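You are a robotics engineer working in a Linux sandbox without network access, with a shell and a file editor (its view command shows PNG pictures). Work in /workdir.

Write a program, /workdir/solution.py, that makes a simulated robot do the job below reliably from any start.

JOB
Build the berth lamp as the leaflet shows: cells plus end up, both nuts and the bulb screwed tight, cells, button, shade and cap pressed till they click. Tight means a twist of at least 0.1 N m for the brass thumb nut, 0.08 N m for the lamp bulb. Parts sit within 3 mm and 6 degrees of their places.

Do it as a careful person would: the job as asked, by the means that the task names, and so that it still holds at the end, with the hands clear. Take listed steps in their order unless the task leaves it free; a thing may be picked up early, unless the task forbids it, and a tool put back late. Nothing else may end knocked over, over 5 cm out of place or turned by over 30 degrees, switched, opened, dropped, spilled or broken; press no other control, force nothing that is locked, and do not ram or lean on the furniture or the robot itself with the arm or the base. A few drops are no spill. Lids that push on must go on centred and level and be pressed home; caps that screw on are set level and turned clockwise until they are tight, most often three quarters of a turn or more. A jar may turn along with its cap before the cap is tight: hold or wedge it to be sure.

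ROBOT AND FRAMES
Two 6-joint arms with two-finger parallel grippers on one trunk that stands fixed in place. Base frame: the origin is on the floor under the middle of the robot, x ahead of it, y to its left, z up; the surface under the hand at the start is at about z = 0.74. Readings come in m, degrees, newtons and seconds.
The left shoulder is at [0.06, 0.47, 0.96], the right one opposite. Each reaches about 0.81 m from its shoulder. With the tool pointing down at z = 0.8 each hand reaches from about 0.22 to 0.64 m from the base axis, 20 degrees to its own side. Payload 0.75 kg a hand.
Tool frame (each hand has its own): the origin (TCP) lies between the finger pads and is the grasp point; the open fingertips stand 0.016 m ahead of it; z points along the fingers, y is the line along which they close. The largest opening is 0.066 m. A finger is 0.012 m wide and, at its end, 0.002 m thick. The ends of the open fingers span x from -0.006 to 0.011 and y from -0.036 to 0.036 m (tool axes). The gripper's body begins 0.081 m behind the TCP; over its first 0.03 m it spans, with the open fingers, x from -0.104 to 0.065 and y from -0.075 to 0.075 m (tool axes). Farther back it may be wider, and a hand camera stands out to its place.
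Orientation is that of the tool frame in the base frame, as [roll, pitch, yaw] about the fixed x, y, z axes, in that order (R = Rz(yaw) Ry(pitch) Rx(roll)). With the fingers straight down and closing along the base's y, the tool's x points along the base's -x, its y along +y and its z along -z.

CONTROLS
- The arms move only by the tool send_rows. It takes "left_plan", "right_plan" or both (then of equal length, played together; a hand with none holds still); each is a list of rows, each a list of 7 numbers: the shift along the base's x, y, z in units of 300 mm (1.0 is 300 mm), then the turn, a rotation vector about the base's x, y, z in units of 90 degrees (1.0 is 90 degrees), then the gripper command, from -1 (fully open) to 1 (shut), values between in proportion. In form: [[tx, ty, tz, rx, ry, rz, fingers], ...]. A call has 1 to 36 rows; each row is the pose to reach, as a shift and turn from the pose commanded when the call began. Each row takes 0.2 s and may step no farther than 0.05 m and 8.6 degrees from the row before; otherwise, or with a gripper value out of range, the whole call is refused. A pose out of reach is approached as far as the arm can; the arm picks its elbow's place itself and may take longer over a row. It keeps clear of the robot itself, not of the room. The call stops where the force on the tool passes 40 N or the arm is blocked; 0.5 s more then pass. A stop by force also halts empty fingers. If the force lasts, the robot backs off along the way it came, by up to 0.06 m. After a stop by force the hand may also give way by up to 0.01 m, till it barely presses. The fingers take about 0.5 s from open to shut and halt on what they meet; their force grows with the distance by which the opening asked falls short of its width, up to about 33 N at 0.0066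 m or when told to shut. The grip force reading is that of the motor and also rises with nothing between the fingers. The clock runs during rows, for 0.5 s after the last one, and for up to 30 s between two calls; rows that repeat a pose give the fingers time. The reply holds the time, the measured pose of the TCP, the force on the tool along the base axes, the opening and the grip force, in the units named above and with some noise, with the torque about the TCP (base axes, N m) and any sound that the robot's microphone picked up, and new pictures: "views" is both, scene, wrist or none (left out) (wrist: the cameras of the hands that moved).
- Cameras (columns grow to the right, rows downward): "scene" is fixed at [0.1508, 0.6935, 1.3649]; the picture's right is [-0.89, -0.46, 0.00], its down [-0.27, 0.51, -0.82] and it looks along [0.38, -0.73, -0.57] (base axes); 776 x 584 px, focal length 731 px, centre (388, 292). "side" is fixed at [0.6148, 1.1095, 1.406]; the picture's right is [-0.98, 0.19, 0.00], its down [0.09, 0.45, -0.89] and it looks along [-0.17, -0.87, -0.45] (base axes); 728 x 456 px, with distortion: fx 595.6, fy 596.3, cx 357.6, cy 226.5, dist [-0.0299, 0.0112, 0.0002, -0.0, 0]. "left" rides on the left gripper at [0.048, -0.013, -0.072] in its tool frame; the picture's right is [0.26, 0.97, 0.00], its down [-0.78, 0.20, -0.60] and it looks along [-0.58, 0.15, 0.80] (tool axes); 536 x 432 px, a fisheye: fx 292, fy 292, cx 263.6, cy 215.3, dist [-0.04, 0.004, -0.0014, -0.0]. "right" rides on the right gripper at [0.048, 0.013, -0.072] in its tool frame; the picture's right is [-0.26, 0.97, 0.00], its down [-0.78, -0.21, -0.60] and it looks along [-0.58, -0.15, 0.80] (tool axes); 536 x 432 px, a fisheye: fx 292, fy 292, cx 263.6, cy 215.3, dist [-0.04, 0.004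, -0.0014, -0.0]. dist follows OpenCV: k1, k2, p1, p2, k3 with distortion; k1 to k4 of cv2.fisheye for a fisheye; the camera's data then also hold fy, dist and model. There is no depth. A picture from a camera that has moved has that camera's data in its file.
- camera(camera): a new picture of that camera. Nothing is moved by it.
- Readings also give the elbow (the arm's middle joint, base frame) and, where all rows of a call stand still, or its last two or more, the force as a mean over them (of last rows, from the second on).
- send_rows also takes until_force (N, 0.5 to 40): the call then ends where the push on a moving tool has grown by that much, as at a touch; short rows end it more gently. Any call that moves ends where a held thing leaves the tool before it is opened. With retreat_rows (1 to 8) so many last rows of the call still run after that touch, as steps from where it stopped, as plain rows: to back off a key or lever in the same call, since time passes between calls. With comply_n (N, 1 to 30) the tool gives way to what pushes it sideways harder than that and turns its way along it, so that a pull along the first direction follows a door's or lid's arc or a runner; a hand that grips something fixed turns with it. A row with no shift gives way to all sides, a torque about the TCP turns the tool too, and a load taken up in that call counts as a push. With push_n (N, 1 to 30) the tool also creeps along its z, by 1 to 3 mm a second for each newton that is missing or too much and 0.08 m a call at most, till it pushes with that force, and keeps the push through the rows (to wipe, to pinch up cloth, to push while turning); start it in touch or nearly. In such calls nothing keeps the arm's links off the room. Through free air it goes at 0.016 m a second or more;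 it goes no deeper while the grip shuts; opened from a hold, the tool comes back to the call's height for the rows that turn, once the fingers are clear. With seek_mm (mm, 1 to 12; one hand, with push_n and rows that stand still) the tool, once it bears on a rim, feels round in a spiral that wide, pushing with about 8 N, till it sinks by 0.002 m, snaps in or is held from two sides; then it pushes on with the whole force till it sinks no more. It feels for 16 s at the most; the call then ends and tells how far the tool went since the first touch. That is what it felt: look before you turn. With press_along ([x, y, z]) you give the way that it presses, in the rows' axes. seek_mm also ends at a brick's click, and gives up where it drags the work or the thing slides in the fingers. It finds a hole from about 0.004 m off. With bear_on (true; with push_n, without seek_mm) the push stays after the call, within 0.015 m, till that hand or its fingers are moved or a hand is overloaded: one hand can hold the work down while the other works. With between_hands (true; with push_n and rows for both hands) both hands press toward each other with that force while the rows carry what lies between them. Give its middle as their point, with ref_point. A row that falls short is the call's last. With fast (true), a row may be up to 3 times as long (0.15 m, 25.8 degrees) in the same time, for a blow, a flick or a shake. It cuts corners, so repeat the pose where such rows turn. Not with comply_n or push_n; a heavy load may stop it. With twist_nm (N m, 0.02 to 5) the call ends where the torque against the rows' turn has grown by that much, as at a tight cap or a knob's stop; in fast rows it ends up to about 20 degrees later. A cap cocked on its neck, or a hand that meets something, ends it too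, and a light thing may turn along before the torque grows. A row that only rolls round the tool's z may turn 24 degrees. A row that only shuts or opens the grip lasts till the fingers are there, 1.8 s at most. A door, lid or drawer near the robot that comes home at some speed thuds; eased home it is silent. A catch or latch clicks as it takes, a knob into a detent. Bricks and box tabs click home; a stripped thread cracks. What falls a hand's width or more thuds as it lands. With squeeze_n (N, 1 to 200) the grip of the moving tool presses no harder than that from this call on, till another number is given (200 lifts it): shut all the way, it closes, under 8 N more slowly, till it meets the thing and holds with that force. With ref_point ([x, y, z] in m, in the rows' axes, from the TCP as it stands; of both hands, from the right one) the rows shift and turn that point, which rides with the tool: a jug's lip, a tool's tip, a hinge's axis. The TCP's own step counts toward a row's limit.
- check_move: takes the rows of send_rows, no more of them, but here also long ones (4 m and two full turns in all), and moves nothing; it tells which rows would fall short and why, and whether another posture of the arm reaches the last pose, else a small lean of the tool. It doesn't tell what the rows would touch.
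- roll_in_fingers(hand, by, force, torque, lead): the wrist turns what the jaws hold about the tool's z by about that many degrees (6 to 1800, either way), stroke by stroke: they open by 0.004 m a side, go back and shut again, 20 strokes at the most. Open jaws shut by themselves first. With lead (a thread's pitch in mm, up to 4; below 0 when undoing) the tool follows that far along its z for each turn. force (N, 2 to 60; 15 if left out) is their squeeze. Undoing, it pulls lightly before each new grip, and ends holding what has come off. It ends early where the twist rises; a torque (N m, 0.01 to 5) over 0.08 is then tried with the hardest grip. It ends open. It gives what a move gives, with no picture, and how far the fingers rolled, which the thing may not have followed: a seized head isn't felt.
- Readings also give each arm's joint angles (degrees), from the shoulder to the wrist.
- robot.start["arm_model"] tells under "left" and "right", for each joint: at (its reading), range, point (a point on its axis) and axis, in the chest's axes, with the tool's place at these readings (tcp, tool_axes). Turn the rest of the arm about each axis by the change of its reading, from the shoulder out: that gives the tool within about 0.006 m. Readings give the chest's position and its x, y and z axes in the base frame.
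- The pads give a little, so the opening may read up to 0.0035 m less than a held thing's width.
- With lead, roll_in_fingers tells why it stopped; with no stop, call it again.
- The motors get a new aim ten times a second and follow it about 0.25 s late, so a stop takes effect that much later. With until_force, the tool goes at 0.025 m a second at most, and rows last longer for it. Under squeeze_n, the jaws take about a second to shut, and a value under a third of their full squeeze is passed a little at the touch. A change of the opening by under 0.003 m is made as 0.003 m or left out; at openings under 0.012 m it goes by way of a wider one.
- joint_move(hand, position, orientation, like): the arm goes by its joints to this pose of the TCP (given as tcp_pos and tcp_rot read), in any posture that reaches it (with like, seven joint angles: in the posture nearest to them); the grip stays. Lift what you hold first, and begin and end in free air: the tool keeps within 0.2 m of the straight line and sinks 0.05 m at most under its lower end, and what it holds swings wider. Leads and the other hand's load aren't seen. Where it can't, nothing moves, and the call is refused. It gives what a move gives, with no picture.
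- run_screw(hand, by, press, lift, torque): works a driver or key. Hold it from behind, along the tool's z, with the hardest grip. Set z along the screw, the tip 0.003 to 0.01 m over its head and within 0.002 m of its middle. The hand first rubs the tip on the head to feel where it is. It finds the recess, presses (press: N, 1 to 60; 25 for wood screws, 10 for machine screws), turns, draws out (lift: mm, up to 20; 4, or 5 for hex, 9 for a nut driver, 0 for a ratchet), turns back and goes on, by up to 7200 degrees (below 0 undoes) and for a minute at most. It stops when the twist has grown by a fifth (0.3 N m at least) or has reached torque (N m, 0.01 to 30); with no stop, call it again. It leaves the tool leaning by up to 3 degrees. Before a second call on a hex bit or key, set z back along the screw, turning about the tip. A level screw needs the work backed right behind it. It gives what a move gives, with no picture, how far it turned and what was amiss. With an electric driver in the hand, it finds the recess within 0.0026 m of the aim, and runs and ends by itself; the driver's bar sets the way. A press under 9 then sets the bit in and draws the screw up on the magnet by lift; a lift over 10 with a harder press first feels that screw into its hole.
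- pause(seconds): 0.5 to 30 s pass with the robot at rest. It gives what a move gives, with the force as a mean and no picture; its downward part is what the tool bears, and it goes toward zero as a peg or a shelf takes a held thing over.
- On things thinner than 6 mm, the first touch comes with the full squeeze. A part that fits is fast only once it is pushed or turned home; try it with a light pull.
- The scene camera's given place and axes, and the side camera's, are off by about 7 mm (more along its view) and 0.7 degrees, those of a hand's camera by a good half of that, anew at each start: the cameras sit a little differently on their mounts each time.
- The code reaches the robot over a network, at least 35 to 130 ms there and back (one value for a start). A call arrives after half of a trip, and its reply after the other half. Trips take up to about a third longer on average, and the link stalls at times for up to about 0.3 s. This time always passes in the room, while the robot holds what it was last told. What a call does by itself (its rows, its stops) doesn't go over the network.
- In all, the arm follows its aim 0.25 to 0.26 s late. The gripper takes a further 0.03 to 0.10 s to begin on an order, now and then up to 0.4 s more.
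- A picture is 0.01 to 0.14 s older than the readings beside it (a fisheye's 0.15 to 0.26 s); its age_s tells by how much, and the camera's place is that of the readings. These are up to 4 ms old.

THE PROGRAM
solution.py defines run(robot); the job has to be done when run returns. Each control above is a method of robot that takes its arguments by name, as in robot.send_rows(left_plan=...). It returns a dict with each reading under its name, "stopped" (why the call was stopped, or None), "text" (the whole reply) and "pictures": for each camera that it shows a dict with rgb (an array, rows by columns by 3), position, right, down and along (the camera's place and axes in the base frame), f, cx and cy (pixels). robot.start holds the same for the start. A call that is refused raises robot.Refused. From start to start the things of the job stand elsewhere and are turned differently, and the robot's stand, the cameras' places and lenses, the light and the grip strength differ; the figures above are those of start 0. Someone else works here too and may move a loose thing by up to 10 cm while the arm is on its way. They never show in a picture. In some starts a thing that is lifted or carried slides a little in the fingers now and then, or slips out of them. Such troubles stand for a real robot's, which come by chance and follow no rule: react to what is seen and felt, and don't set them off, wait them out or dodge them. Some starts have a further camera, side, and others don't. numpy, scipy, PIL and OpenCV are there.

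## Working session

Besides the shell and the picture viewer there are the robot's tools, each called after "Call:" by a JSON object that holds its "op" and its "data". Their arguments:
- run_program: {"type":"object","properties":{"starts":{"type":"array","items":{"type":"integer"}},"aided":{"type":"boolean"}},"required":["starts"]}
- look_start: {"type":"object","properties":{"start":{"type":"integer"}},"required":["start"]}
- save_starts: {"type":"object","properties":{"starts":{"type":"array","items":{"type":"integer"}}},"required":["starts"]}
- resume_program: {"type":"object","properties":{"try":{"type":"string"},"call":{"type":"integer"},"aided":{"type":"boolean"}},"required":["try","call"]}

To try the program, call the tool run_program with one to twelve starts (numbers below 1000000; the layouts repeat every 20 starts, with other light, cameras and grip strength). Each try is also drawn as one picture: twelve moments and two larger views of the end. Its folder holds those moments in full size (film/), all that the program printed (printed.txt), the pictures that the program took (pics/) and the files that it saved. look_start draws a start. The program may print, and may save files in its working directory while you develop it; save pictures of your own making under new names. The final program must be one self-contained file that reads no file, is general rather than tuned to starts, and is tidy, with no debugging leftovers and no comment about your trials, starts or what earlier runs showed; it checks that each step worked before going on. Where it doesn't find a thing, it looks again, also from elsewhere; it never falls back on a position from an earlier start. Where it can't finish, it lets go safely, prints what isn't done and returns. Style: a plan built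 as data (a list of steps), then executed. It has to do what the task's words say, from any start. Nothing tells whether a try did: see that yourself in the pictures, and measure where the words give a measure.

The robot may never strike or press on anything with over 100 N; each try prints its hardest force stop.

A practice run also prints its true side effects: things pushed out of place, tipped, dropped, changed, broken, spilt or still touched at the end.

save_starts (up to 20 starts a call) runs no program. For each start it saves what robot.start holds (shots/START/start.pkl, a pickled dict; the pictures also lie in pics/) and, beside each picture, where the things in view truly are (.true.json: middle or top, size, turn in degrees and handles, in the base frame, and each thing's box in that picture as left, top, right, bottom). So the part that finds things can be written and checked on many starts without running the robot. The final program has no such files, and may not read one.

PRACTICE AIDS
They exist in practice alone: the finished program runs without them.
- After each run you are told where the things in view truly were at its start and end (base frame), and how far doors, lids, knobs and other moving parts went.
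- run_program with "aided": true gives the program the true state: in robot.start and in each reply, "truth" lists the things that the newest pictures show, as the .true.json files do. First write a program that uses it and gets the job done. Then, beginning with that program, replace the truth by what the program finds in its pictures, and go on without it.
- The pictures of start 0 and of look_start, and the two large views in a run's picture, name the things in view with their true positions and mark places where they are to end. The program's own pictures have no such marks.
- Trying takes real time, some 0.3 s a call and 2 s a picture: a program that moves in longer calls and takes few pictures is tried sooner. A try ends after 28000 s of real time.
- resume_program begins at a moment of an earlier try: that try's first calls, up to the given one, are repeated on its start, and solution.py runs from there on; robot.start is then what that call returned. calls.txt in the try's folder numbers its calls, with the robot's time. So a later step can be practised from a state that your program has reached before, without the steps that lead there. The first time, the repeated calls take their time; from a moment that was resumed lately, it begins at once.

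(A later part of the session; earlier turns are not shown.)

```bash
cd /workdir; cat src/d_arm.py src/f_plan.py
```

```text
# ---------------------------------------------------------------- arms

class Failed(Exception):
    """A step did not work this time."""


UPPER_ARM, ELBOW_OFFSET = np.hypot(0.05955, 0.3), np.arctan2(0.05955, 0.3)
FOREARM, HAND_LENGTH = 0.3, 0.19974
STIFFNESS = np.array([139, 230, 375, 49, 120, 15])
LIFT = np.eye(6)[1]
FULL_GAP = 0.066
RESOLUTION = np.repeat([0.1 * MM, 0.01 * DEG], 3)
COMB = np.interp(np.arange(20), [0, 3, 10, 19], [0, 1.5, -2, 2.5]) * MM


def stated_pose(position, angles):
    return pose(position, Rotation.from_euler('xyz', angles, degrees=True).as_matrix())


def gravity_load(q):
    """The torque of the arm's weight on each joint."""
    _, lift, elbow, roll, bend, _ = np.moveaxis(q, -1, 0)
    sine, cosine = np.sin(lift + elbow), np.cos(lift + elbow)
    at_elbow = 4.2 * sine + 0.9 * (np.cos(bend) * sine + np.sin(bend) * np.cos(roll) * cosine)
    return np.stack([0 * lift, 6.7 * np.sin(lift + ELBOW_OFFSET) + at_elbow, at_elbow,
                     -0.9 * np.sin(bend) * np.sin(roll) * sine,
                     0.9 * (np.sin(bend) * cosine + np.cos(bend) * np.cos(roll) * sine), 0 * lift], -1)


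class Chain:
    """An arm's geometry as its motors read it."""

    def __init__(self, shoulder):
        self.shoulder = np.asarray(shoulder, float)
        self.signs = np.where([1, 0, 0, 1, 0, 1], -np.sign(shoulder[1]), 1)

    def forward(self, q):
        a = np.moveaxis(q * self.signs, -1, 0)
        base = about(2, a[0])
        upper, fore = base @ about(1, a[1] + ELBOW_OFFSET), base @ about(1, a[1] + a[2])
        hand = fore @ about(2, a[3]) @ about(1, a[4]) @ about(2, a[5])
        return pose(self.shoulder + (UPPER_ARM * upper + FOREARM * fore + HAND_LENGTH * hand)[..., 2], hand)

    def backward(self, T):
        """The posture for a tool pose; out of reach, the arm is stretched."""
        x, y, z = np.moveaxis(T[..., :3, 3] - HAND_LENGTH * T[..., :3, 2] - self.shoulder, -1, 0)
        cosine = (x * x + y * y + z * z - UPPER_ARM ** 2 - FOREARM ** 2) / (2 * UPPER_ARM * FOREARM)
        elbow, swing = np.arccos(np.clip(cosine, -1, 1)), np.arctan2(y, x)
        lift = np.arctan2(np.hypot(x, y), z) - np.arctan2(FOREARM * np.sin(elbow), UPPER_ARM + FOREARM * np.cos(elbow))
        M = np.swapaxes(about(2, swing) @ about(1, lift + elbow), -1, -2) @ T[..., :3, :3]
        return self.signs * np.stack([swing, lift - ELBOW_OFFSET, elbow + ELBOW_OFFSET,
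                                      np.arctan2(M[..., 1, 2], M[..., 0, 2]), np.arccos(np.clip(M[..., 2, 2], -1, 1)),
                                      np.arctan2(M[..., 2, 1], -M[..., 2, 0])], -1)

    def rates(self, q, point=(0, 0, 0)):
        """How a point of the tool shifts, and how the tool turns, as each joint turns."""
        poses = self.forward(q + 1e-6 * np.eye(7, 6, -1)) @ pose(point)
        return np.array([difference(T, poses[0]) for T in poses[1:]]).T / 1e-6


def strain(q):
    """A cost of postures that grows toward the joints' limits and the arm's dead points."""
    low, high = np.array([[-100, -60, 30, -115, 16, -168], [130, 67.5, 150, 115, 120, 168]]) * DEG
    margin = np.minimum(q - low, high - q) / (np.array([20, 12, 25, 70, 30, 60]) * DEG)
    return np.where(margin.min(-1) < 0, np.inf, (np.maximum(1 - margin, 0) ** 2).sum(-1))


class Calibration:
    """A Kalman filter that learns from the hand camera's fitted poses where the tool truly is."""

    OFFSET, SAG, BASE, MOUNT, LOCAL = (slice(6 * k, 6 * k + 6) for k in range(5))
    ROUGHNESS = spread(0.5, 0.12)

    def __init__(self, chain, mount, mount_covariance):
        self.chain, self.first_mount = chain, mount
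        self.state = np.zeros(30)
        self.covariance = block_diag(np.diag((np.array([0.7, 0.7, 0.7, 2.5, 2.5, 2.5]) * DEG) ** 2),
                                     np.diag((np.array([0, 0.06, 0.12, 0.6, 0.6, 0]) * DEG) ** 2),
                                     spread([15, 15, 8], [0.3, 0.3, 1.2]), mount_covariance, self.ROUGHNESS)
        self.last = None

    def base(self, state):
        middle = pose([0.45, 0, TABLE_Z])
        return nudged(middle, state[self.BASE]) @ inverse(middle)

    def tool(self, q, state=None):
        state = self.state if state is None else state
        true = q + state[self.OFFSET] + state[self.SAG] * gravity_load(q)
        return nudged(self.base(state) @ self.chain.forward(true), state[self.LOCAL])

    def mount(self, state=None):
        return nudged(self.first_mount, (self.state if state is None else state)[self.MOUNT])

    def posture(self, T):
        true = self.chain.backward(inverse(self.base(self.state)) @ nudged(T, -self.state[self.LOCAL]))
        q = true - self.state[self.OFFSET]
        return q - self.state[self.SAG] * gravity_load(q)

    def forget(self, kept):
        fade = np.ones(len(self.state))
        fade[self.LOCAL] = kept
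        self.state, self.covariance = self.state * fade, self.covariance * np.outer(fade, fade)
        self.covariance[self.LOCAL, self.LOCAL] += (1 - kept ** 2) * self.ROUGHNESS

    def expect(self, q):
        """The camera's pose in this posture, and its covariance."""
        if self.last is not None:
            self.forget(0.97 * np.exp(-norm(q - self.last)))
        poses = [self.tool(q, s) @ self.mount(s) for s in self.state + 1e-6 * np.eye(31, 30, -1)]
        self.last, self.expected = q, poses[0]
        self.rates = np.array([difference(T, poses[0]) for T in poses[1:]]).T / 1e-6
        return poses[0], self.rates @ self.covariance @ self.rates.T

    def learn(self, camera, covariance):
        prior = self.rates @ self.covariance @ self.rates.T
        gain = self.covariance @ self.rates.T @ np.linalg.inv(prior)
        self.state = self.state + gain @ difference(camera, self.expected)
        self.covariance = self.covariance - gain @ (prior - covariance) @ gain.T


class Friction:
    """The joints sag, and stick till their aim leads them by some angle. This learns by how much."""

    SAG = np.array([0, 0.18, 0.06, 0.1, 0.1, 0]) * DEG
    SCATTER = np.array([0.07, 0.17, 0.2, 0.1, 0.18, 0.12]) * DEG

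    def __init__(self):
        self.state = np.array([[0, lead] for lead in (0.16, 1.17, 0.43, 0.16, 0.25, 0.2)]) * DEG
        self.covariance = np.array([np.diag([0.2 * DEG, 0.3 * lead]) ** 2 for lead in self.state[:, 1]])

    def aim(self, q, directions=0):
        bias, lead = self.state.T
        return q - self.SAG * gravity_load(q) + bias + directions * lead

    def learn(self, aim, q, directions):
        """Takes where the joints stopped under this aim, coming from these directions."""
        surprise = aim - self.aim(q, directions)
        for j in np.flatnonzero(directions):
            rate, P = np.array([1, directions[j]]), self.covariance[j]
            variance = rate @ P @ rate + self.SCATTER[j] ** 2
            gain = P @ rate / max(variance, surprise[j] ** 2 / 4)
            self.state[j] += gain * surprise[j]
            self.covariance[j] = P - np.outer(gain, rate @ P) + np.diag([0.3, 0.15]) ** 2 * self.SCATTER[j] ** 2


class Arm:
    """Moves one arm to true poses."""

    def __init__(self, robot, side):
        self.robot, self.side = robot, side
        self.chain = Chain(np.add(robot.start['arm_model'][side]['point'][1], robot.start['chest position']).round(3))
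        self.friction, self.clicked = Friction(), False
        self.read(robot.start)
        mount = inverse(self.chain.forward(self.q)) @ View(robot.start['pictures'][side]).pose
        self.calibration = Calibration(self.chain, mount, spread(3.5, 0.35))
        self.lose_aim()
        self.grip = -1.0
        self.held = self.in_hand = self.as_taken = self.grey = None
        self.roll = np.eye(6)[5] * self.chain.signs
        self.outward, self.parked, self.held_gap = np.sign(self.chain.shoulder[1]), False, 0.0

    def read(self, reply):
        self.reply = reply
        reading = lambda name: np.array(reply[f'{self.side}_{name}'], float)
        q = np.delete(reading('joint angles'), 2) * DEG
        T = stated_pose(reading('tcp_pos'), reading('tcp_rot'))
        weights = 1 / np.repeat([0.1 * MM, 0.05 * DEG], 3)
        rows = np.vstack([self.chain.rates(q) * weights[:, None], np.eye(6) / (0.04 * DEG)])
        self.q = q + np.linalg.lstsq(rows, np.r_[weights * difference(T, self.chain.forward(q)), np.zeros(6)], None)[0]
        self.gap = float(reading('finger_gap'))
        self.clicked |= 'snap' in (reply.get('heard') or '')

    @property
    def tool(self):
        return self.calibration.tool(self.q)

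    def posture(self, T):
        return self.calibration.posture(T)

    def call(self, control, **arguments):
        self.read(getattr(self.robot, control)(**arguments))
        if self.held:
            self.held.pose = self.tool @ self.in_hand
            if self.gap < 0.6 * self.held_gap:
                lost, self.held = self.held, None
                lost.fall()
                self.lose_aim()
                raise Failed(f'the {lost.kind.name} slipped out of the fingers')
        return self.reply

    def lose_aim(self):
        """After a call that has moved the aim by itself."""
        self.aim, self.aim_known = self.friction.aim(self.q), False
        self.commanded = self.chain.forward(self.aim)

    def regain_aim(self):
        """Gives the motors a known aim again, where the arm stands."""
        if not self.aim_known:
            self.lose_aim()
            position = self.commanded[:3, 3].round(4)
            angles = Rotation.from_matrix(self.commanded[:3, :3]).as_euler('xyz', degrees=True).round(1)
            self.call('joint_move', hand=self.side, position=position.tolist(), orientation=angles.tolist(),
                      like=np.insert(self.aim / DEG, 2, 0).tolist())
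            self.commanded, self.aim_known = stated_pose(position, angles), True

    def send(self, aims, **options):
        """Plays these joint aims, one a row, with more rows where a step is too long. Tells whether all were played.

        The robot rounds each row, so the commanded pose is kept by the rounded rows lest the two drift apart.
        """
        steps = []
        for before, aim in zip([self.aim, *aims], aims):
            step = difference(self.chain.forward(aim), self.chain.forward(before))
            turning = norm(step[3:]) / 8 if np.any(aim[:5] != before[:5]) else abs(aim[5] - before[5]) / 20
            count = int(max(norm(step[:3]) / 0.046, turning / DEG)) + 1
            steps += [before + (aim - before) * k / count for k in range(1, count + 1)]
        for first in range(0, len(steps), 36):
            batch = np.array(steps[first:first + 36])
            rows = np.rint([difference(T, self.commanded) / RESOLUTION for T in self.chain.forward(batch)]) * RESOLUTION
            plan = [[*(row / np.repeat([0.3, 90 * DEG], 3)).tolist(), float(self.grip)] for row in rows]
            self.call('send_rows', **{f'{self.side}_plan': plan}, views='none', **options)
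            self.aim, self.commanded = batch[-1], nudged(self.commanded, rows[-1])
            if self.reply['stopped'] or 'out of reach' in self.reply['text']:
                self.lose_aim()
                return False
        return True

    def aims(self, postures):
        """The aims that lead each moving joint through these postures, and the joints' last directions."""
        directions, turned, aims = np.zeros(6), self.q, []
        for q in postures:
            moving = np.abs(q - turned) > 0.02 * DEG
            directions, turned = np.where(moving, np.sign(q - turned), directions), np.where(moving, q, turned)
            aims.append(self.friction.aim(q, directions))
        return aims, directions

    def follow(self, postures, free=True):
        """Goes through these postures and lets the joints rest; in free air that teaches their friction."""
        before = self.q
        aims, directions = self.aims(postures)
        if not self.send(aims + aims[-1:] * 2 + [self.friction.aim(postures[-1])]):
            raise Failed(f'the {self.side} arm was stopped on its way')
        if free and self.aim_known:
            moved = (self.q - before) * directions > 0.05 * DEG
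            self.friction.learn(aims[-1], self.q, directions * (moved | (np.abs(postures[-1] - before) > 0.5 * DEG)))

    def line(self, T, pace):
        """The postures along the straight way to T, pace metres apart."""
        start = self.tool
        step = difference(T, start)
        count = int(max(norm(step[:3]) / pace, norm(step[3:]) / (6 * DEG))) + 1
        return list(self.posture(np.array([nudged(start, step * k / count) for k in range(1, count + 1)])))

    def go(self, T, pace=0.015, free=True):
        self.follow(self.line(T, pace), free)

    def exerting(self, force, point):
        """What the aim needs more for a point of the tool to exert this force."""
        return self.chain.rates(self.q, point)[:3].T @ force / STIFFNESS

    def push(self, force, point):
        """Pushes with a point of the tool, gradually and without leaving the place."""
        way = np.linalg.solve(self.chain.rates(self.q, point), np.r_[unit(force), 0, 0, 0])
        aim = self.friction.aim(self.q, np.tanh(2 * way)) + self.exerting(force, point)
        self.send([self.aim + (aim - self.aim) * min(k / 4, 1) for k in range(1, 7)])

    def bearing(self, push, point):
        """The aim at which the shoulder is about to sink, and a point of the tool bears down with that push."""
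        return self.friction.aim(self.q, LIFT) + self.exerting(-push * EZ, point)

    def comb(self, point, middle, reach=1.8 * MM, push=3.0):
        """Bears down, and slides a point of the tool to and fro about a middle, line by line. Yields after each line.

        The wrist alone does that: along the lines by its bend, which is stiff, and across them by its roll.
        """
        wrist = np.eye(6)[3:5]
        start, rates = self.bearing(push, point), self.chain.rates(self.q, point)[:2] @ wrist.T
        turned, rows = np.zeros(2), [start] * 3
        for k, (line, last) in enumerate(zip(COMB, [-1, *COMB])):
            if not self.send(rows):
                raise Failed(f'the {self.side} hand was stopped while feeling for a hole')
            yield
            directions = np.array([np.sign(line - last), (-1) ** k])
            error = np.linalg.solve(rates, (middle - apply(self.tool, point))[:2])
            turned += error + np.array([line, directions[1] * reach]) / np.linalg.norm(rates, axis=0)
            aim = start + (turned + directions * self.friction.state[3:5, 1]) @ wrist
            rows = [*np.linspace(self.aim, aim, 8)[1:], aim]

    def twist(self, angle, pace, pitch, push):
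        """Turns the last joint alone, clockwise and by steps, while the shoulder bears down and follows a thread.

        Yields the torque that the motor reads after each step.
        """
        start, way = self.bearing(push, TIP), self.roll - LIFT * pitch / (2 * np.pi) / self.chain.rates(self.q)[2, 1]
        for turned in np.arange(pace, angle + DEG, pace):
            if not self.send([start + way * turned] * 3):
                raise Failed(f'the {self.side} hand was stopped while screwing')
            yield -self.chain.forward(self.q)[:3, 2] @ self.reply[f'{self.side}_torque']

    def unwind(self, angle):
        """Turns the last joint alone to an angle, counted clockwise."""
        self.send([self.aim + self.roll * (angle - self.aim @ self.roll)] * 3)

    def relax(self):
        self.send([self.friction.aim(self.q)] * 2)

    def lowered(self, point, z):
        """The posture in which the shoulder alone has brought a point of the tool to the height z."""
        q = self.q
        for _ in range(3):
            q = q + LIFT * (z - apply(self.calibration.tool(q), point)[2]) / self.chain.rates(q, point)[2, 1]
        return q

    def take_aim(self, T, point, slack, tilt, height, tries=12):
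        """Hovers so that lowering the shoulder alone would bring a point of the tool to its place at pose T.

        Sticking joints move by jumps, so each try turns only those that are worth the risk.
        Tells whether that came within slack (mm) and tilt (degrees).
        """
        goal, scale = T @ pose(point), np.array([slack, slack, 0.2, tilt, tilt, tilt]) * np.repeat([MM, DEG], 3)
        for attempt in range(tries + 1):
            landing = self.lowered(point, goal[2, 3])
            error = difference(goal, self.calibration.tool(landing) @ pose(point)) / scale
            if max(norm(error[:2]), norm(error[3:5]), abs(error[5])) < 1 or attempt == tries:
                return attempt < tries
            rates = self.chain.rates(landing, point) / scale[:, None]
            rates = rates - np.outer(rates[:, 1], rates[2] / rates[2, 1])
            risks = 0.5 * ((rates * Friction.SCATTER) ** 2).sum(0) + 0.05
            options = []
            for chosen in list(itertools.product((0, 1), (0,), *[(0, 1)] * 4))[1:]:
                used = rates * chosen
                step = np.linalg.solve(used.T @ used + np.eye(6) / (4 * DEG) ** 2, used.T @ error)
                options.append((norm(error - rates @ step) ** 2 + risks @ chosen, step))
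            q = self.q + min(options, key=lambda option: option[0])[1]
            too_high = apply(self.calibration.tool(q), point)[2] - goal[2, 3] - height
            if abs(too_high) > 0.3 * height:
                q = q - LIFT * too_high / self.chain.rates(q, point)[2, 1]
            self.follow([q])

    def land(self, T, point, slack, tilt, height=5 * MM):
        """Comes down from above to a pose, as exactly as slack (mm) at a point of the tool and tilt (degrees) ask."""
        self.go(shifted(T, height * EZ), 0.008)
        self.take_aim(T, point, slack, tilt, height)
        self.follow([self.lowered(point, apply(T, point)[2])], free=False)

    def open(self, gap):
        grip, self.held = 1 - 2 * min(gap, FULL_GAP) / FULL_GAP, None
        if abs(grip - self.grip) > 0.1:
            self.grip = grip
            self.send([self.aim] * 2)

    def release(self, play=10 * MM):
        """Opens the fingers by a little, if they are shut."""
        if self.grip == 1:
            self.open(self.gap + play)

    def shut_on(self, width, name, squeeze=200):
        self.grip = 1.0
        self.send([self.aim], squeeze_n=squeeze)
        if not -4 * MM < self.gap - width < 2.5 * MM:
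            raise Failed(f'the fingers missed the {name}')

    def hold(self, part):
        """The fingers have shut on the part, and so have drawn its middle to theirs."""
        self.held, self.in_hand, self.held_gap = part, inverse(self.tool) @ part.pose, self.gap
        self.in_hand[1, 3] -= apply(self.in_hand, part.kind.middle)[1]
        self.as_taken = self.in_hand


# ---------------------------------------------------------------- room to move

FINGER_SKIN = {sign: np.vstack([solids[0].skin(9 * MM), solids[1].skin(30 * MM)]) for sign, solids in FINGERS.items()}
PALM_SKIN = skin(PALM, 24 * MM)
AMPLE = 0.02


def hand_pose(point, yaw=0.0, lean=0.0, toward=0.0):
    """The tool pointing down with its camera at azimuth yaw + 180, then leaning its fingers toward an azimuth."""
    return pose(point, about(2, toward) @ about(1, -lean) @ about(2, yaw - toward) @ about(1, np.pi))


def hand_skin(gap):
    """Points on the hand, and the margin that each should keep: the farther from the fingertips, the more."""
    points = np.vstack([*(FINGER_SKIN[sign] + sign * gap / 2 * EY for sign in FINGER_SKIN), PALM_SKIN])
    return points, 0.05 * (TIP[2] - points[:, 2])


def room(poses, points, margins, obstacles):
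    """For each pose, how far these points stay from the obstacles beyond their margins, up to AMPLE.

    The obstacles are bodies, each with the distance that is to be kept from it on top of that.
    """
    placed = (poses[:, None, :3, :3] @ points[..., None])[..., 0] + poses[:, None, :3, 3]
    least = np.full(placed.shape[:2], AMPLE)
    for body, berth in obstacles:
        distance = body.distance(placed.reshape(-1, 3), AMPLE + berth + margins.max()).reshape(least.shape)
        least = np.minimum(least, distance - margins - berth)
    return least.min(1)


def crowding(clearance):
    """A cost that grows as the room shrinks, and steeply once it is used up."""
    return np.exp(-np.maximum(clearance, 0) / (2 * MM)) + (np.minimum(clearance, 0) / (0.7 * MM)) ** 2


def lean_of(poses):
    return np.arccos(np.clip(-poses[..., 2, 2], -1, 1))


def awkwardness(poses):
    """A cost for leaning, the more where one finger is lower than the other."""
    return lean_of(poses) ** 2 + (poses[..., 2, 1] / 0.25) ** 2


class Choice:
    """Tool poses in an array with a cost each. The room around one is reckoned only when it would be the best."""

    def __init__(self, arm, poses, costs, clearance):
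        self.poses, self.clearance = poses, clearance
        self.costs = costs + strain(arm.posture(poses)) + strain(arm.posture(shifted(poses, 0.04 * EZ))) / 2
        self.costs[lean_of(poses) > 62 * DEG] = np.inf
        self.checked = ~np.isfinite(self.costs)

    def check(self, row):
        """Adds the crowding to the cheapest unchecked poses of a row; False if its best pose was checked already."""
        if self.checked[row, self.costs[row].argmin()]:
            return False
        columns = np.argsort(np.where(self.checked[row], np.inf, self.costs[row]))[:8]
        columns = columns[~self.checked[row, columns]]
        self.costs[row, columns] += crowding(self.clearance(row, self.poses[row, columns]))
        self.checked[row, columns] = True
        return True

    def best(self, row):
        return self.poses[row, self.costs[row].argmin()]


def cheapest(*choices):
    """The row whose best poses cost least together, and that cost."""
    while True:
        totals = sum(choice.costs.min(1) for choice in choices)
        row = totals.argmin()
        if not any(choice.check(row) for choice in choices):
            return row, totals[row]


class Grip:
    """A way to hold a part: the tool's pose in the part's frame."""

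    def __init__(self, at, width, cost):
        self.pose, self.width, self.cost = at, width, cost
        self.opening = min(width + 10 * MM, FULL_GAP)


def grips_of(kind, most_slant=175):
    """Grips across a part, at slants to its axis up to the given one; a small part may also be taken by its ends."""
    grips = []
    for (i, height), (j, depth) in itertools.product(enumerate(kind.heights), enumerate(kind.depths)):
        for slant in np.arange(-most_slant, most_slant + 1, 5) * DEG:
            middle = TIP if slant else TIP - 2 * MM * EX
            at = pose(height * EZ, about(1, np.pi + slant)) @ pose(depth * EZ - middle)
            grips.append(Grip(at, kind.width, 0.3 * i + 0.3 * j))
    if kind in (CELL, NUT, BUTTON) and most_slant >= 90:
        for sign in (1, -1):
            at = pose(kind.middle, about(0, sign * np.pi / 2)) @ pose(3.5 * MM * EZ - TIP)
            grips.append(Grip(at, kind.height, 1.0))
    return grips


def spun(T, count=24):
    """The pose turned about its own z in even steps, beginning with its x as upright as can be."""
    up = T[2, :3] if abs(T[2, 2]) < 0.9 else EX
    return T @ pose(rotation=about(2, azimuth(up) + np.arange(count) * 2 * np.pi / count))


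class Mover(Bench):
    """Plans the hands' poses and the ways between them."""

    def __init__(self, robot):
        super().__init__(robot)
        self.busy, self.vain = self.arms[0], []

    def staleness(self, poses):
        """A cost for poses like those from which looking or taking has failed, so that the next try differs."""
        cost = np.zeros(poses.shape[:-2])
        for T in self.vain:
            cosine = (np.einsum('...ij,ij->...', poses[..., :3, :3], T[:3, :3]) - 1) / 2
            cost += 3 * np.exp((cosine - 1) / 0.2 - np.sum((poses[..., :3, 3] - T[:3, 3]) ** 2, -1) / 0.06 ** 2)
        return cost

    def obstacles(self, arm, *apart):
        berths = {self.table: 0.3 * MM, self.board: 0.3 * MM, self.platform: 0.012}
        found = [(body, berths.get(body, 1.5 * MM if body in self.parts else 0.025)) for body in self.others(arm, *apart)]
        return found + ([(Body(SURROUNDINGS, self.board.pose), 0)] if self.board else [])

    def clearance(self, arm, poses, gap, *apart, rise=0.0):
        """The room that the hand has at these poses, and on its way up from them."""
        obstacles = self.obstacles(arm, *apart)
        steps = np.arange(0, rise + 1e-6, 0.015)
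        return np.min([room(shifted(poses, step * EZ), *hand_skin(gap), obstacles) for step in steps], 0)

    def park(self, arm):
        if not arm.parked:
            self.move(arm, hand_pose([0.28, 0.42 * arm.outward, 1.0]))
            arm.parked = True

    def stand_clear(self):
        for arm in (self.other(self.busy), self.busy):
            self.park(arm)

    def travel(self, arm, T):
        """Goes to a pose, with the other arm out of the way."""
        self.park(self.other(arm))
        self.busy, arm.parked = arm, False
        self.move(arm, T)

    def stand_by(self, arm, point):
        """Brings an arm to where its camera sees the other one work at a point."""
        arm.parked = False
        self.move(arm, self.viewpoint(arm, point, (-0.17, 0, 0.1)))

    def move(self, arm, T):
        """Goes straight up till there is room, across by the joints as high as it takes, and straight down to a pose."""
        points, margins = hand_skin(arm.gap)
        if arm.held:
            points = np.vstack([points, apply(arm.in_hand, arm.held.kind.skin)])
            margins = np.r_[margins, np.zeros(len(arm.held.kind.skin))]
        obstacles = self.obstacles(arm)
        space = lambda postures: np.minimum(room(arm.calibration.tool(postures), points, margins, obstacles), 0.015)

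        def way_up(start):
            postures = arm.posture(shifted(start, np.arange(12)[:, None] * 0.01 * EZ))
            return postures[:1 + np.argmax(space(postures) - np.isinf(strain(postures)))]

        arm.regain_aim()
        up, down, ways = way_up(arm.tool), way_up(T)[::-1], []
        for rise in np.array([0, 4, 8, 14, 22, 32]) * DEG:
            corners, way = [up[-1], up[-1] - rise * LIFT, down[0] - rise * LIFT, down[0]], [up[-1]]
            for a, b in zip(corners, corners[1:]):
                count = int(np.ceil(np.abs((b - a) / [3.5, 3, 4, 7, 7, 7.5]).max() / DEG))
                way += [a + (b - a) * k / count for k in range(1, count + 1)] + [b] * int(rise > 0)
            least = space(np.linspace(way[:-1], way[1:], 4, endpoint=False).reshape(-1, 6)).min() if way[1:] else AMPLE
            ways.append((least, way))
            if least > space(np.array([up[-1], down[0]])).min() - 3 * MM:
                break
        arm.follow([*up[1:], *max(ways, key=lambda way: way[0])[1], *down[:-1], down[-1]])

    def viewpoint(self, arm, point, spot, along=None, lowest=0.0):
        """A pose that has a point at a spot of the tool's frame, seen aslant from above and, if given, along a line."""
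        angles = np.arange(0, 360, 20) * DEG
        yaw, lean, toward = (a.ravel() for a in np.meshgrid(angles, np.array([0, 15, 30, 42]) * DEG, angles))
        poses = hand_pose(point, yaw, lean, toward) @ pose(-np.asarray(spot, float))
        sight = unit(point - (poses @ arm.calibration.mount())[:, :3, 3])
        costs = (8 * (sight[:, 2] + 0.85)) ** 2 + lean + np.where(poses[:, 2, 3] < lowest, np.inf, 0)
        costs += 0.2 * np.abs(arm.posture(poses) - arm.q).max(1) - 0.3 * sight @ unit((self.board.place - point) * [1, 1, 0])
        if along is not None:
            costs += 6 * (sight @ np.cross(EZ, along)) ** 2
        costs += self.staleness(poses)
        choice = Choice(arm, poses[None], costs[None], lambda _, some: self.clearance(arm, some, FULL_GAP) - 0.01)
        if cheapest(choice)[1] > 30:
            raise Failed(f'the {arm.side} hand has no room to look from')
        return choice.best(0)

    def plan_move(self, arm, part, grips, goals, costs=0.0):
        """The best grip to take a part to one of these poses: its cost, the grip, and the tool's pose to take it."""
        holds = np.array([grip.pose for grip in grips])[:, None]
        spins = spun(part.pose)
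        takes = spins @ holds
        clearance = lambda row, poses: self.clearance(arm, poses, grips[row].opening, part, rise=0.03)
        take_costs = np.array([[grip.cost] for grip in grips]) + awkwardness(takes) + self.staleness(takes)
        if part.kind.is_round:
            puts = goals @ holds
        else:
            puts = goals @ (inverse(part.pose) @ takes).reshape(-1, 1, 4, 4)
            takes, take_costs, grips = takes.reshape(-1, 1, 4, 4), take_costs.reshape(-1, 1), np.repeat(grips, len(spins))
        take = Choice(arm, takes, take_costs, clearance)
        put = Choice(arm, puts, costs + awkwardness(puts), clearance)
        row, cost = cheapest(take, put)
        return cost, grips[row], take.best(row)

    def plan_put(self, arm, goals, costs=0.0, wound=False):
        """The best of these poses for the part in hand; if wound, one that leaves a long turn to the wrist."""
        puts = (goals @ inverse(arm.in_hand))[None]
        costs = costs + wound * (arm.posture(puts) @ arm.roll + np.pi)
        put = Choice(arm, puts, costs + awkwardness(puts),
                     lambda _, poses: self.clearance(arm, poses, arm.gap + 10 * MM, rise=0.03))
        if np.isinf(cheapest(put)[1]):
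            raise Failed(f'the {arm.held.kind.name} cannot be brought to its place with this grip')
        return put.best(0) @ arm.in_hand
```

```bash
cd /workdir; cat src/g_skills.py; cat tools/build.sh tools/ed.py
```

```text
# ---------------------------------------------------------------- handling loose parts

LAMP_PLACES = np.array([(0.325, y, TABLE_Z) for y in np.arange(-0.015, 0.04, 0.002)])
HOLDER_GRIP = 22.6 * MM
SPOTS = np.array([(x, y * side, TABLE_Z) for x in (0.28, 0.32, 0.36) for y in np.arange(0.15, 0.37, 0.035)
                  for side in (1, -1)])
SURVEY = [(-0.08, 0.18), (-0.08, -0.18), (-0.17, 0.05), (-0.17, -0.05), (-0.1, 0.33), (-0.1, -0.33), (0.08, 0.25),
          (0.08, -0.25), (-0.25, 0.22), (-0.25, -0.22), (0.06, 0.04), (0.06, -0.04), (-0.25, 0.42), (-0.25, -0.42)]


class Handler(Mover):
    """Finds loose parts, takes them and sets them down."""

    def __init__(self, robot):
        super().__init__(robot)
        self.upset = False

    def arm_for(self, point):
        return self.arms[int(point[1] < 0)]

    def get_ready(self):
        """Finds the board with the first camera that shows it, then the hands' cameras, then the parts."""
        for camera in ('scene', 'side', 'left', 'right'):
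            if not self.board and camera in self.robot.start['pictures']:
                self.find_board(View(self.robot.camera(camera=camera)['pictures'][camera]))
        self.stand_clear()
        if not self.board:
            raise Failed('the parts board was not found')
        for arm in self.arms:
            self.find_mount(arm)
        for k, target in enumerate(SURVEY):
            if k < 4 or self.missing():
                self.survey(self.board.place + [*target, 0])

    def survey(self, point):
        """Looks over the table around a point."""
        arm = self.arm_for(point)
        self.travel(arm, self.viewpoint(arm, point, (-0.17, 0, 0.15), lowest=0.92))
        arm.open(FULL_GAP)
        self.take_stock(self.look(arm))

    def take_stock(self, view):
        self.check_known(view)
        self.find_missing(view)

    def find(self, kind):
        """A loose part of this kind, looked at closely."""
        targets = [self.board.place + [*target, 0] for target in SURVEY]
        for _ in range(len(SURVEY) + 6):
            parts = [part for part in self.loose() if part.kind is kind]
            if parts:
                part = min(parts, key=lambda part: (part.tilt > 0.3, norm(part.place - self.foot.place)))
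                if self.inspect(part):
                    return part
                targets.insert(0, part.place)
            if targets:
                self.survey(targets.pop(0))
        raise Failed(f'no {kind.name} was found')

    def inspect(self, part):
        """Looks closely at a part, if need be from a second side. Tells whether it is there, and else forgets it."""
        arm, kind = self.arm_for(part.middle), part.kind
        along = None if np.sin(part.tilt) < 0.7 else part.pose[:3, 2]
        if along is not None and kind in (CELL, BULB):
            along = np.cross(EZ, along)
        for _ in range(2):
            self.travel(arm, self.viewpoint(arm, part.middle, (0, 0, 0.05 + kind.reach), along))
            arm.open(FULL_GAP)
            view = self.look(arm)
            if kind is FOOT and view.shows_lamp:
                return True
            self.touched(3 * (kind is FOOT))
            found = self.identify(kind, Evidence(view, self.others(arm, part)), view.project(part.heart), part)
            if found:
                part.move_to(found.pose)
                part.seen_from = found.seen_from
                break
            self.vain.append(arm.tool)
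        else:
            self.parts.remove(part)
        self.take_stock(view)
        return part in self.parts

    def best_move(self, part, grips, goals, costs=0.0):
        """The cost, the grip, the tool's pose and the arm for taking a part to one of these poses."""
        arms = [arm for arm in self.arms if part.middle[1] * arm.outward > -0.12]
        return min(((*self.plan_move(arm, part, grips, goals, costs), arm) for arm in arms), key=lambda move: move[0])

    def pick(self, arm, part, grip, take):
        """Takes a part, and lifts it a little."""
        self.vain.append(take)
        if part.kind.is_round:
            part.pose = take @ inverse(grip.pose)
        hold = inverse(part.pose) @ take
        top = apply(part.pose, part.kind.skin)[:, 2].max()
        height = max(top - apply(take, TIP)[2] + 0.012, 0.025)
        self.travel(arm, shifted(take, height * EZ))
        arm.open(grip.opening)
        if not self.confirm(part, self.look(arm)):
            raise Failed(f'the {part.kind.name} is no longer where it was')
        arm.go(shifted(part.pose @ hold, height * EZ))
        arm.land(part.pose @ hold, TIP, 1.0, 2.0)
        if (apply(arm.tool, TIP) - apply(part.pose @ hold, TIP))[2] > 5 * MM:
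            raise Failed(f'the hand met something above the {part.kind.name}')
        arm.shut_on(grip.width, part.kind.name)
        arm.hold(part)
        arm.go(shifted(arm.tool, 0.03 * EZ), 0.006, free=False)
        self.check_load(arm)
        self.vain.pop()

    def check_load(self, arm):
        """Looks how the part sits in the fingers: as it was taken, unless another pose suits the picture better."""
        view = self.look(arm)
        fit, in_hand = self.fit_load(view, arm.as_taken, 0.5, 1)
        for shift, angle, enough in ((2, 6, 0.8), (5, 20, 0.6)):
            if fit.share < enough:
                wider, slid = self.fit_load(view, arm.in_hand, shift, angle)
                if wider.share > max(fit.share + 0.08, 0.45):
                    fit, in_hand, arm.as_taken = wider, slid, slid
        if fit.share > 0.4:
            arm.in_hand = in_hand
        arm.held.pose = arm.tool @ arm.in_hand

    def withdraw(self, arm, play=10 * MM):
        arm.release(play)
        arm.go(arm.tool @ pose(-0.012 * EZ), 0.006, free=False)
        arm.go(shifted(arm.tool, 0.025 * EZ), free=False)

    def free_spots(self, part):
        """The nearest places on the table with room around them, and a cost for each."""
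        others = [other for other in self.parts if other is not part]
        gaps = np.min([np.linalg.norm((SPOTS - other.middle)[:, :2], axis=1) - other.kind.reach for other in others], 0)
        costs = 4 * np.linalg.norm(SPOTS - part.middle, axis=1) + 4 * np.abs(np.abs(SPOTS[:, 1]) - 0.22)
        costs += (np.minimum(gaps - part.kind.reach - 0.04, 0) / 0.015) ** 2
        best = np.argsort(costs)[:4]
        return SPOTS[best], costs[best]

    def resting_places(self, part):
        """Poses on the table that bring a part nearer to standing within easy reach, and a cost for each."""
        kind, goals, costs = part.kind, [], []
        for spot, cost in zip(*self.free_spots(part)):
            outward = azimuth(spot - self.arm_for(spot).chain.shoulder)
            goals += list(spun(kind.resting(np.eye(3), *spot), 12))
            costs += [cost] * 12
            for way in (np.arange(-2, 3) * 40 * DEG if kind.tumbles and part.tilt > 1 else []):
                goals += list(spun(kind.resting(about(2, outward + way) @ about(1, np.pi / 2), *spot), 4))
                costs += [cost + 8 + abs(way)] * 4
        return np.array(goals), np.array(costs)

    def stage(self, part):
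        """Stands a part on a free place within easy reach, or lays it so that the next grip can."""
        goals, costs = self.resting_places(part)
        cost, grip, take, arm = self.best_move(part, grips_of(part.kind, 175 if part.kind.tumbles else 45), goals, costs)
        if cost > 60:
            raise Failed(f'there is no room to take the {part.kind.name}')
        self.pick(arm, part, grip, take)
        self.set_down(arm)

    def set_down(self, arm):
        """Sets the part in hand on a free place; where it cannot be made to rest there, as it lies in the fingers."""
        part = arm.held
        goals, costs = self.resting_places(part)
        as_held = [part.kind.resting(spin @ part.pose[:3, :3], *spot) for spot in self.free_spots(part)[0]
                   for spin in about(2, np.arange(12) * 30 * DEG)]
        goal = self.plan_put(arm, np.vstack([goals, as_held]), np.r_[costs, np.full(len(as_held), 80)])
        self.travel(arm, shifted(goal, 0.02 * EZ) @ inverse(arm.in_hand))
        self.check_load(arm)
        arm.land(shifted(goal, -2 * MM * EZ) @ inverse(arm.in_hand), arm.in_hand[:3, 3], 3.0, 1.5, 7 * MM)
        part.pose, part.seen_from = shifted(goal, (part.place - goal[:3, 3]) * [1, 1, 0]), np.inf
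        self.withdraw(arm, 14 * MM)

    def recover(self):
        """After a mishap, sets down a loose part that the hand holds, or else draws the hand back."""
        if self.upset:
            self.touched(1.5)
            if self.busy.held and not self.busy.held.carrier:
                self.set_down(self.busy)
            else:
                self.busy.release()
                self.busy.regain_aim()
                self.withdraw(self.busy)
            self.upset = False

    def lamp_place(self):
        """Where the left elbow is as much bent over the right post as the right one is over the bulb."""
        elbows = [arm.posture(hand_pose(LAMP_PLACES + offset))[:, 2]
                  for arm, offset in zip(self.arms, ([0, -0.04, 0.095], [0, 0, 0.115]))]
        return LAMP_PLACES[np.minimum(*elbows).argmax()]

    def in_the_way(self, part, place):
        """Whether a part lies near the foot's way to a place."""
        way = np.linspace(self.foot.place, place - 0.04 * EX, 20)
        return np.linalg.norm((way - part.middle)[:, :2], axis=1).min() < 0.08 + part.kind.reach

    def fetch_foot(self):
        """Draws the heavy foot by its cell holder to where both hands reach it from straight above."""
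        foot, place = self.find(FOOT), self.lamp_place()
        for _ in range(12):
            part = next((part for part in self.loose() if part.kind.tumbles and self.in_the_way(part, place)), None)
            if part and self.inspect(part) and self.in_the_way(part, place):
                self.stage(part)

        def grasp(at):
            lean = np.interp(at[0, 3], [place[0], 0.5], [12 * DEG, 42 * DEG])
            return at @ hand_pose(HOLDER_GRIP * EZ, 0, lean) @ pose(-TIP)

        arm = min(self.arms, key=lambda arm: strain(arm.posture(grasp(foot.pose))))
        self.travel(arm, shifted(grasp(foot.pose), 0.065 * EZ))
        arm.open(FOOT.width + 10 * MM)
        for height in (0.03, 0.012):
            if not self.look(arm).shows_lamp:
                raise Failed('the lamp foot is no longer where it was')
            arm.go(shifted(grasp(foot.pose), height * EZ))
        arm.land(grasp(foot.pose), TIP, 1.5, 2.0)
        arm.shut_on(FOOT.width, FOOT.name)
        self.draw_foot(arm, place, grasp)
        self.withdraw(arm)
        arm.go(shifted(arm.tool, 0.04 * EZ))
        if not self.look(arm).shows_lamp or norm((foot.place - place)[:2]) > 0.02:
            raise Failed('the lamp foot did not come along')

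    def draw_foot(self, arm, place, grasp):
        """Slides the gripped foot to a place, pulling as hard as it takes."""
        pull, self.foot_doubt = 3.0, sliding(5, 5)
        for _ in range(25):
            here = apply(arm.tool, TIP) - HOLDER_GRIP * EZ
            way = (place - here) * [1, 1, 0]
            self.foot.pose = pose(np.r_[here[:2], self.floor(here)])
            if norm(way) < 0.008 or arm.gap < FOOT.width / 2:
                break
            step = unit(way) * min(norm(way), 0.02)
            there = np.r_[(here + step)[:2], self.floor(here + step + 0.03 * EX)]
            more = arm.exerting(pull * unit(way) + 2 * EZ, TIP)
            aims = [aim + more for aim in arm.aims(arm.line(grasp(pose(there)), 0.005))[0]]
            arm.send(aims + aims[-1:])
            gained = (apply(arm.tool, TIP) - here) @ unit(way)
            pull = np.clip(pull + (norm(step) - gained) / (4 * MM), 0, 18)
        arm.follow([arm.q], free=False)
#!/bin/bash
# build.sh            -> final program ; build.sh dev [exp.py] -> with the dev harness
cd /workdir
F="src/a_geom.py src/b_models.py src/palette.py src/c_view.py src/d_arm.py src/e_bench.py $(ls src/[f-y]_*.py 2>/dev/null)"
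if [ "$1" = dev ]; then cat $F src/z_dev.py $2 > solution.py; else cat $F > solution.py; fi
python -c "import ast;ast.parse(open('solution.py').read())"
import glob
def path(f): return glob.glob('/workdir/src/%s*.py'%f)[0]
def sub(f,a,b,c=1):
    f=path(f); s=open(f).read(); assert a in s,(f,a); open(f,'w').write(s.replace(a,b,c))
def between(f,a,b,new):
    """replaces from the start of a up to (not including) b"""
    f=path(f); s=open(f).read(); i=s.index(a); j=s.index(b,i) if b else len(s); open(f,'w').write(s[:i]+new+s[j:])
```

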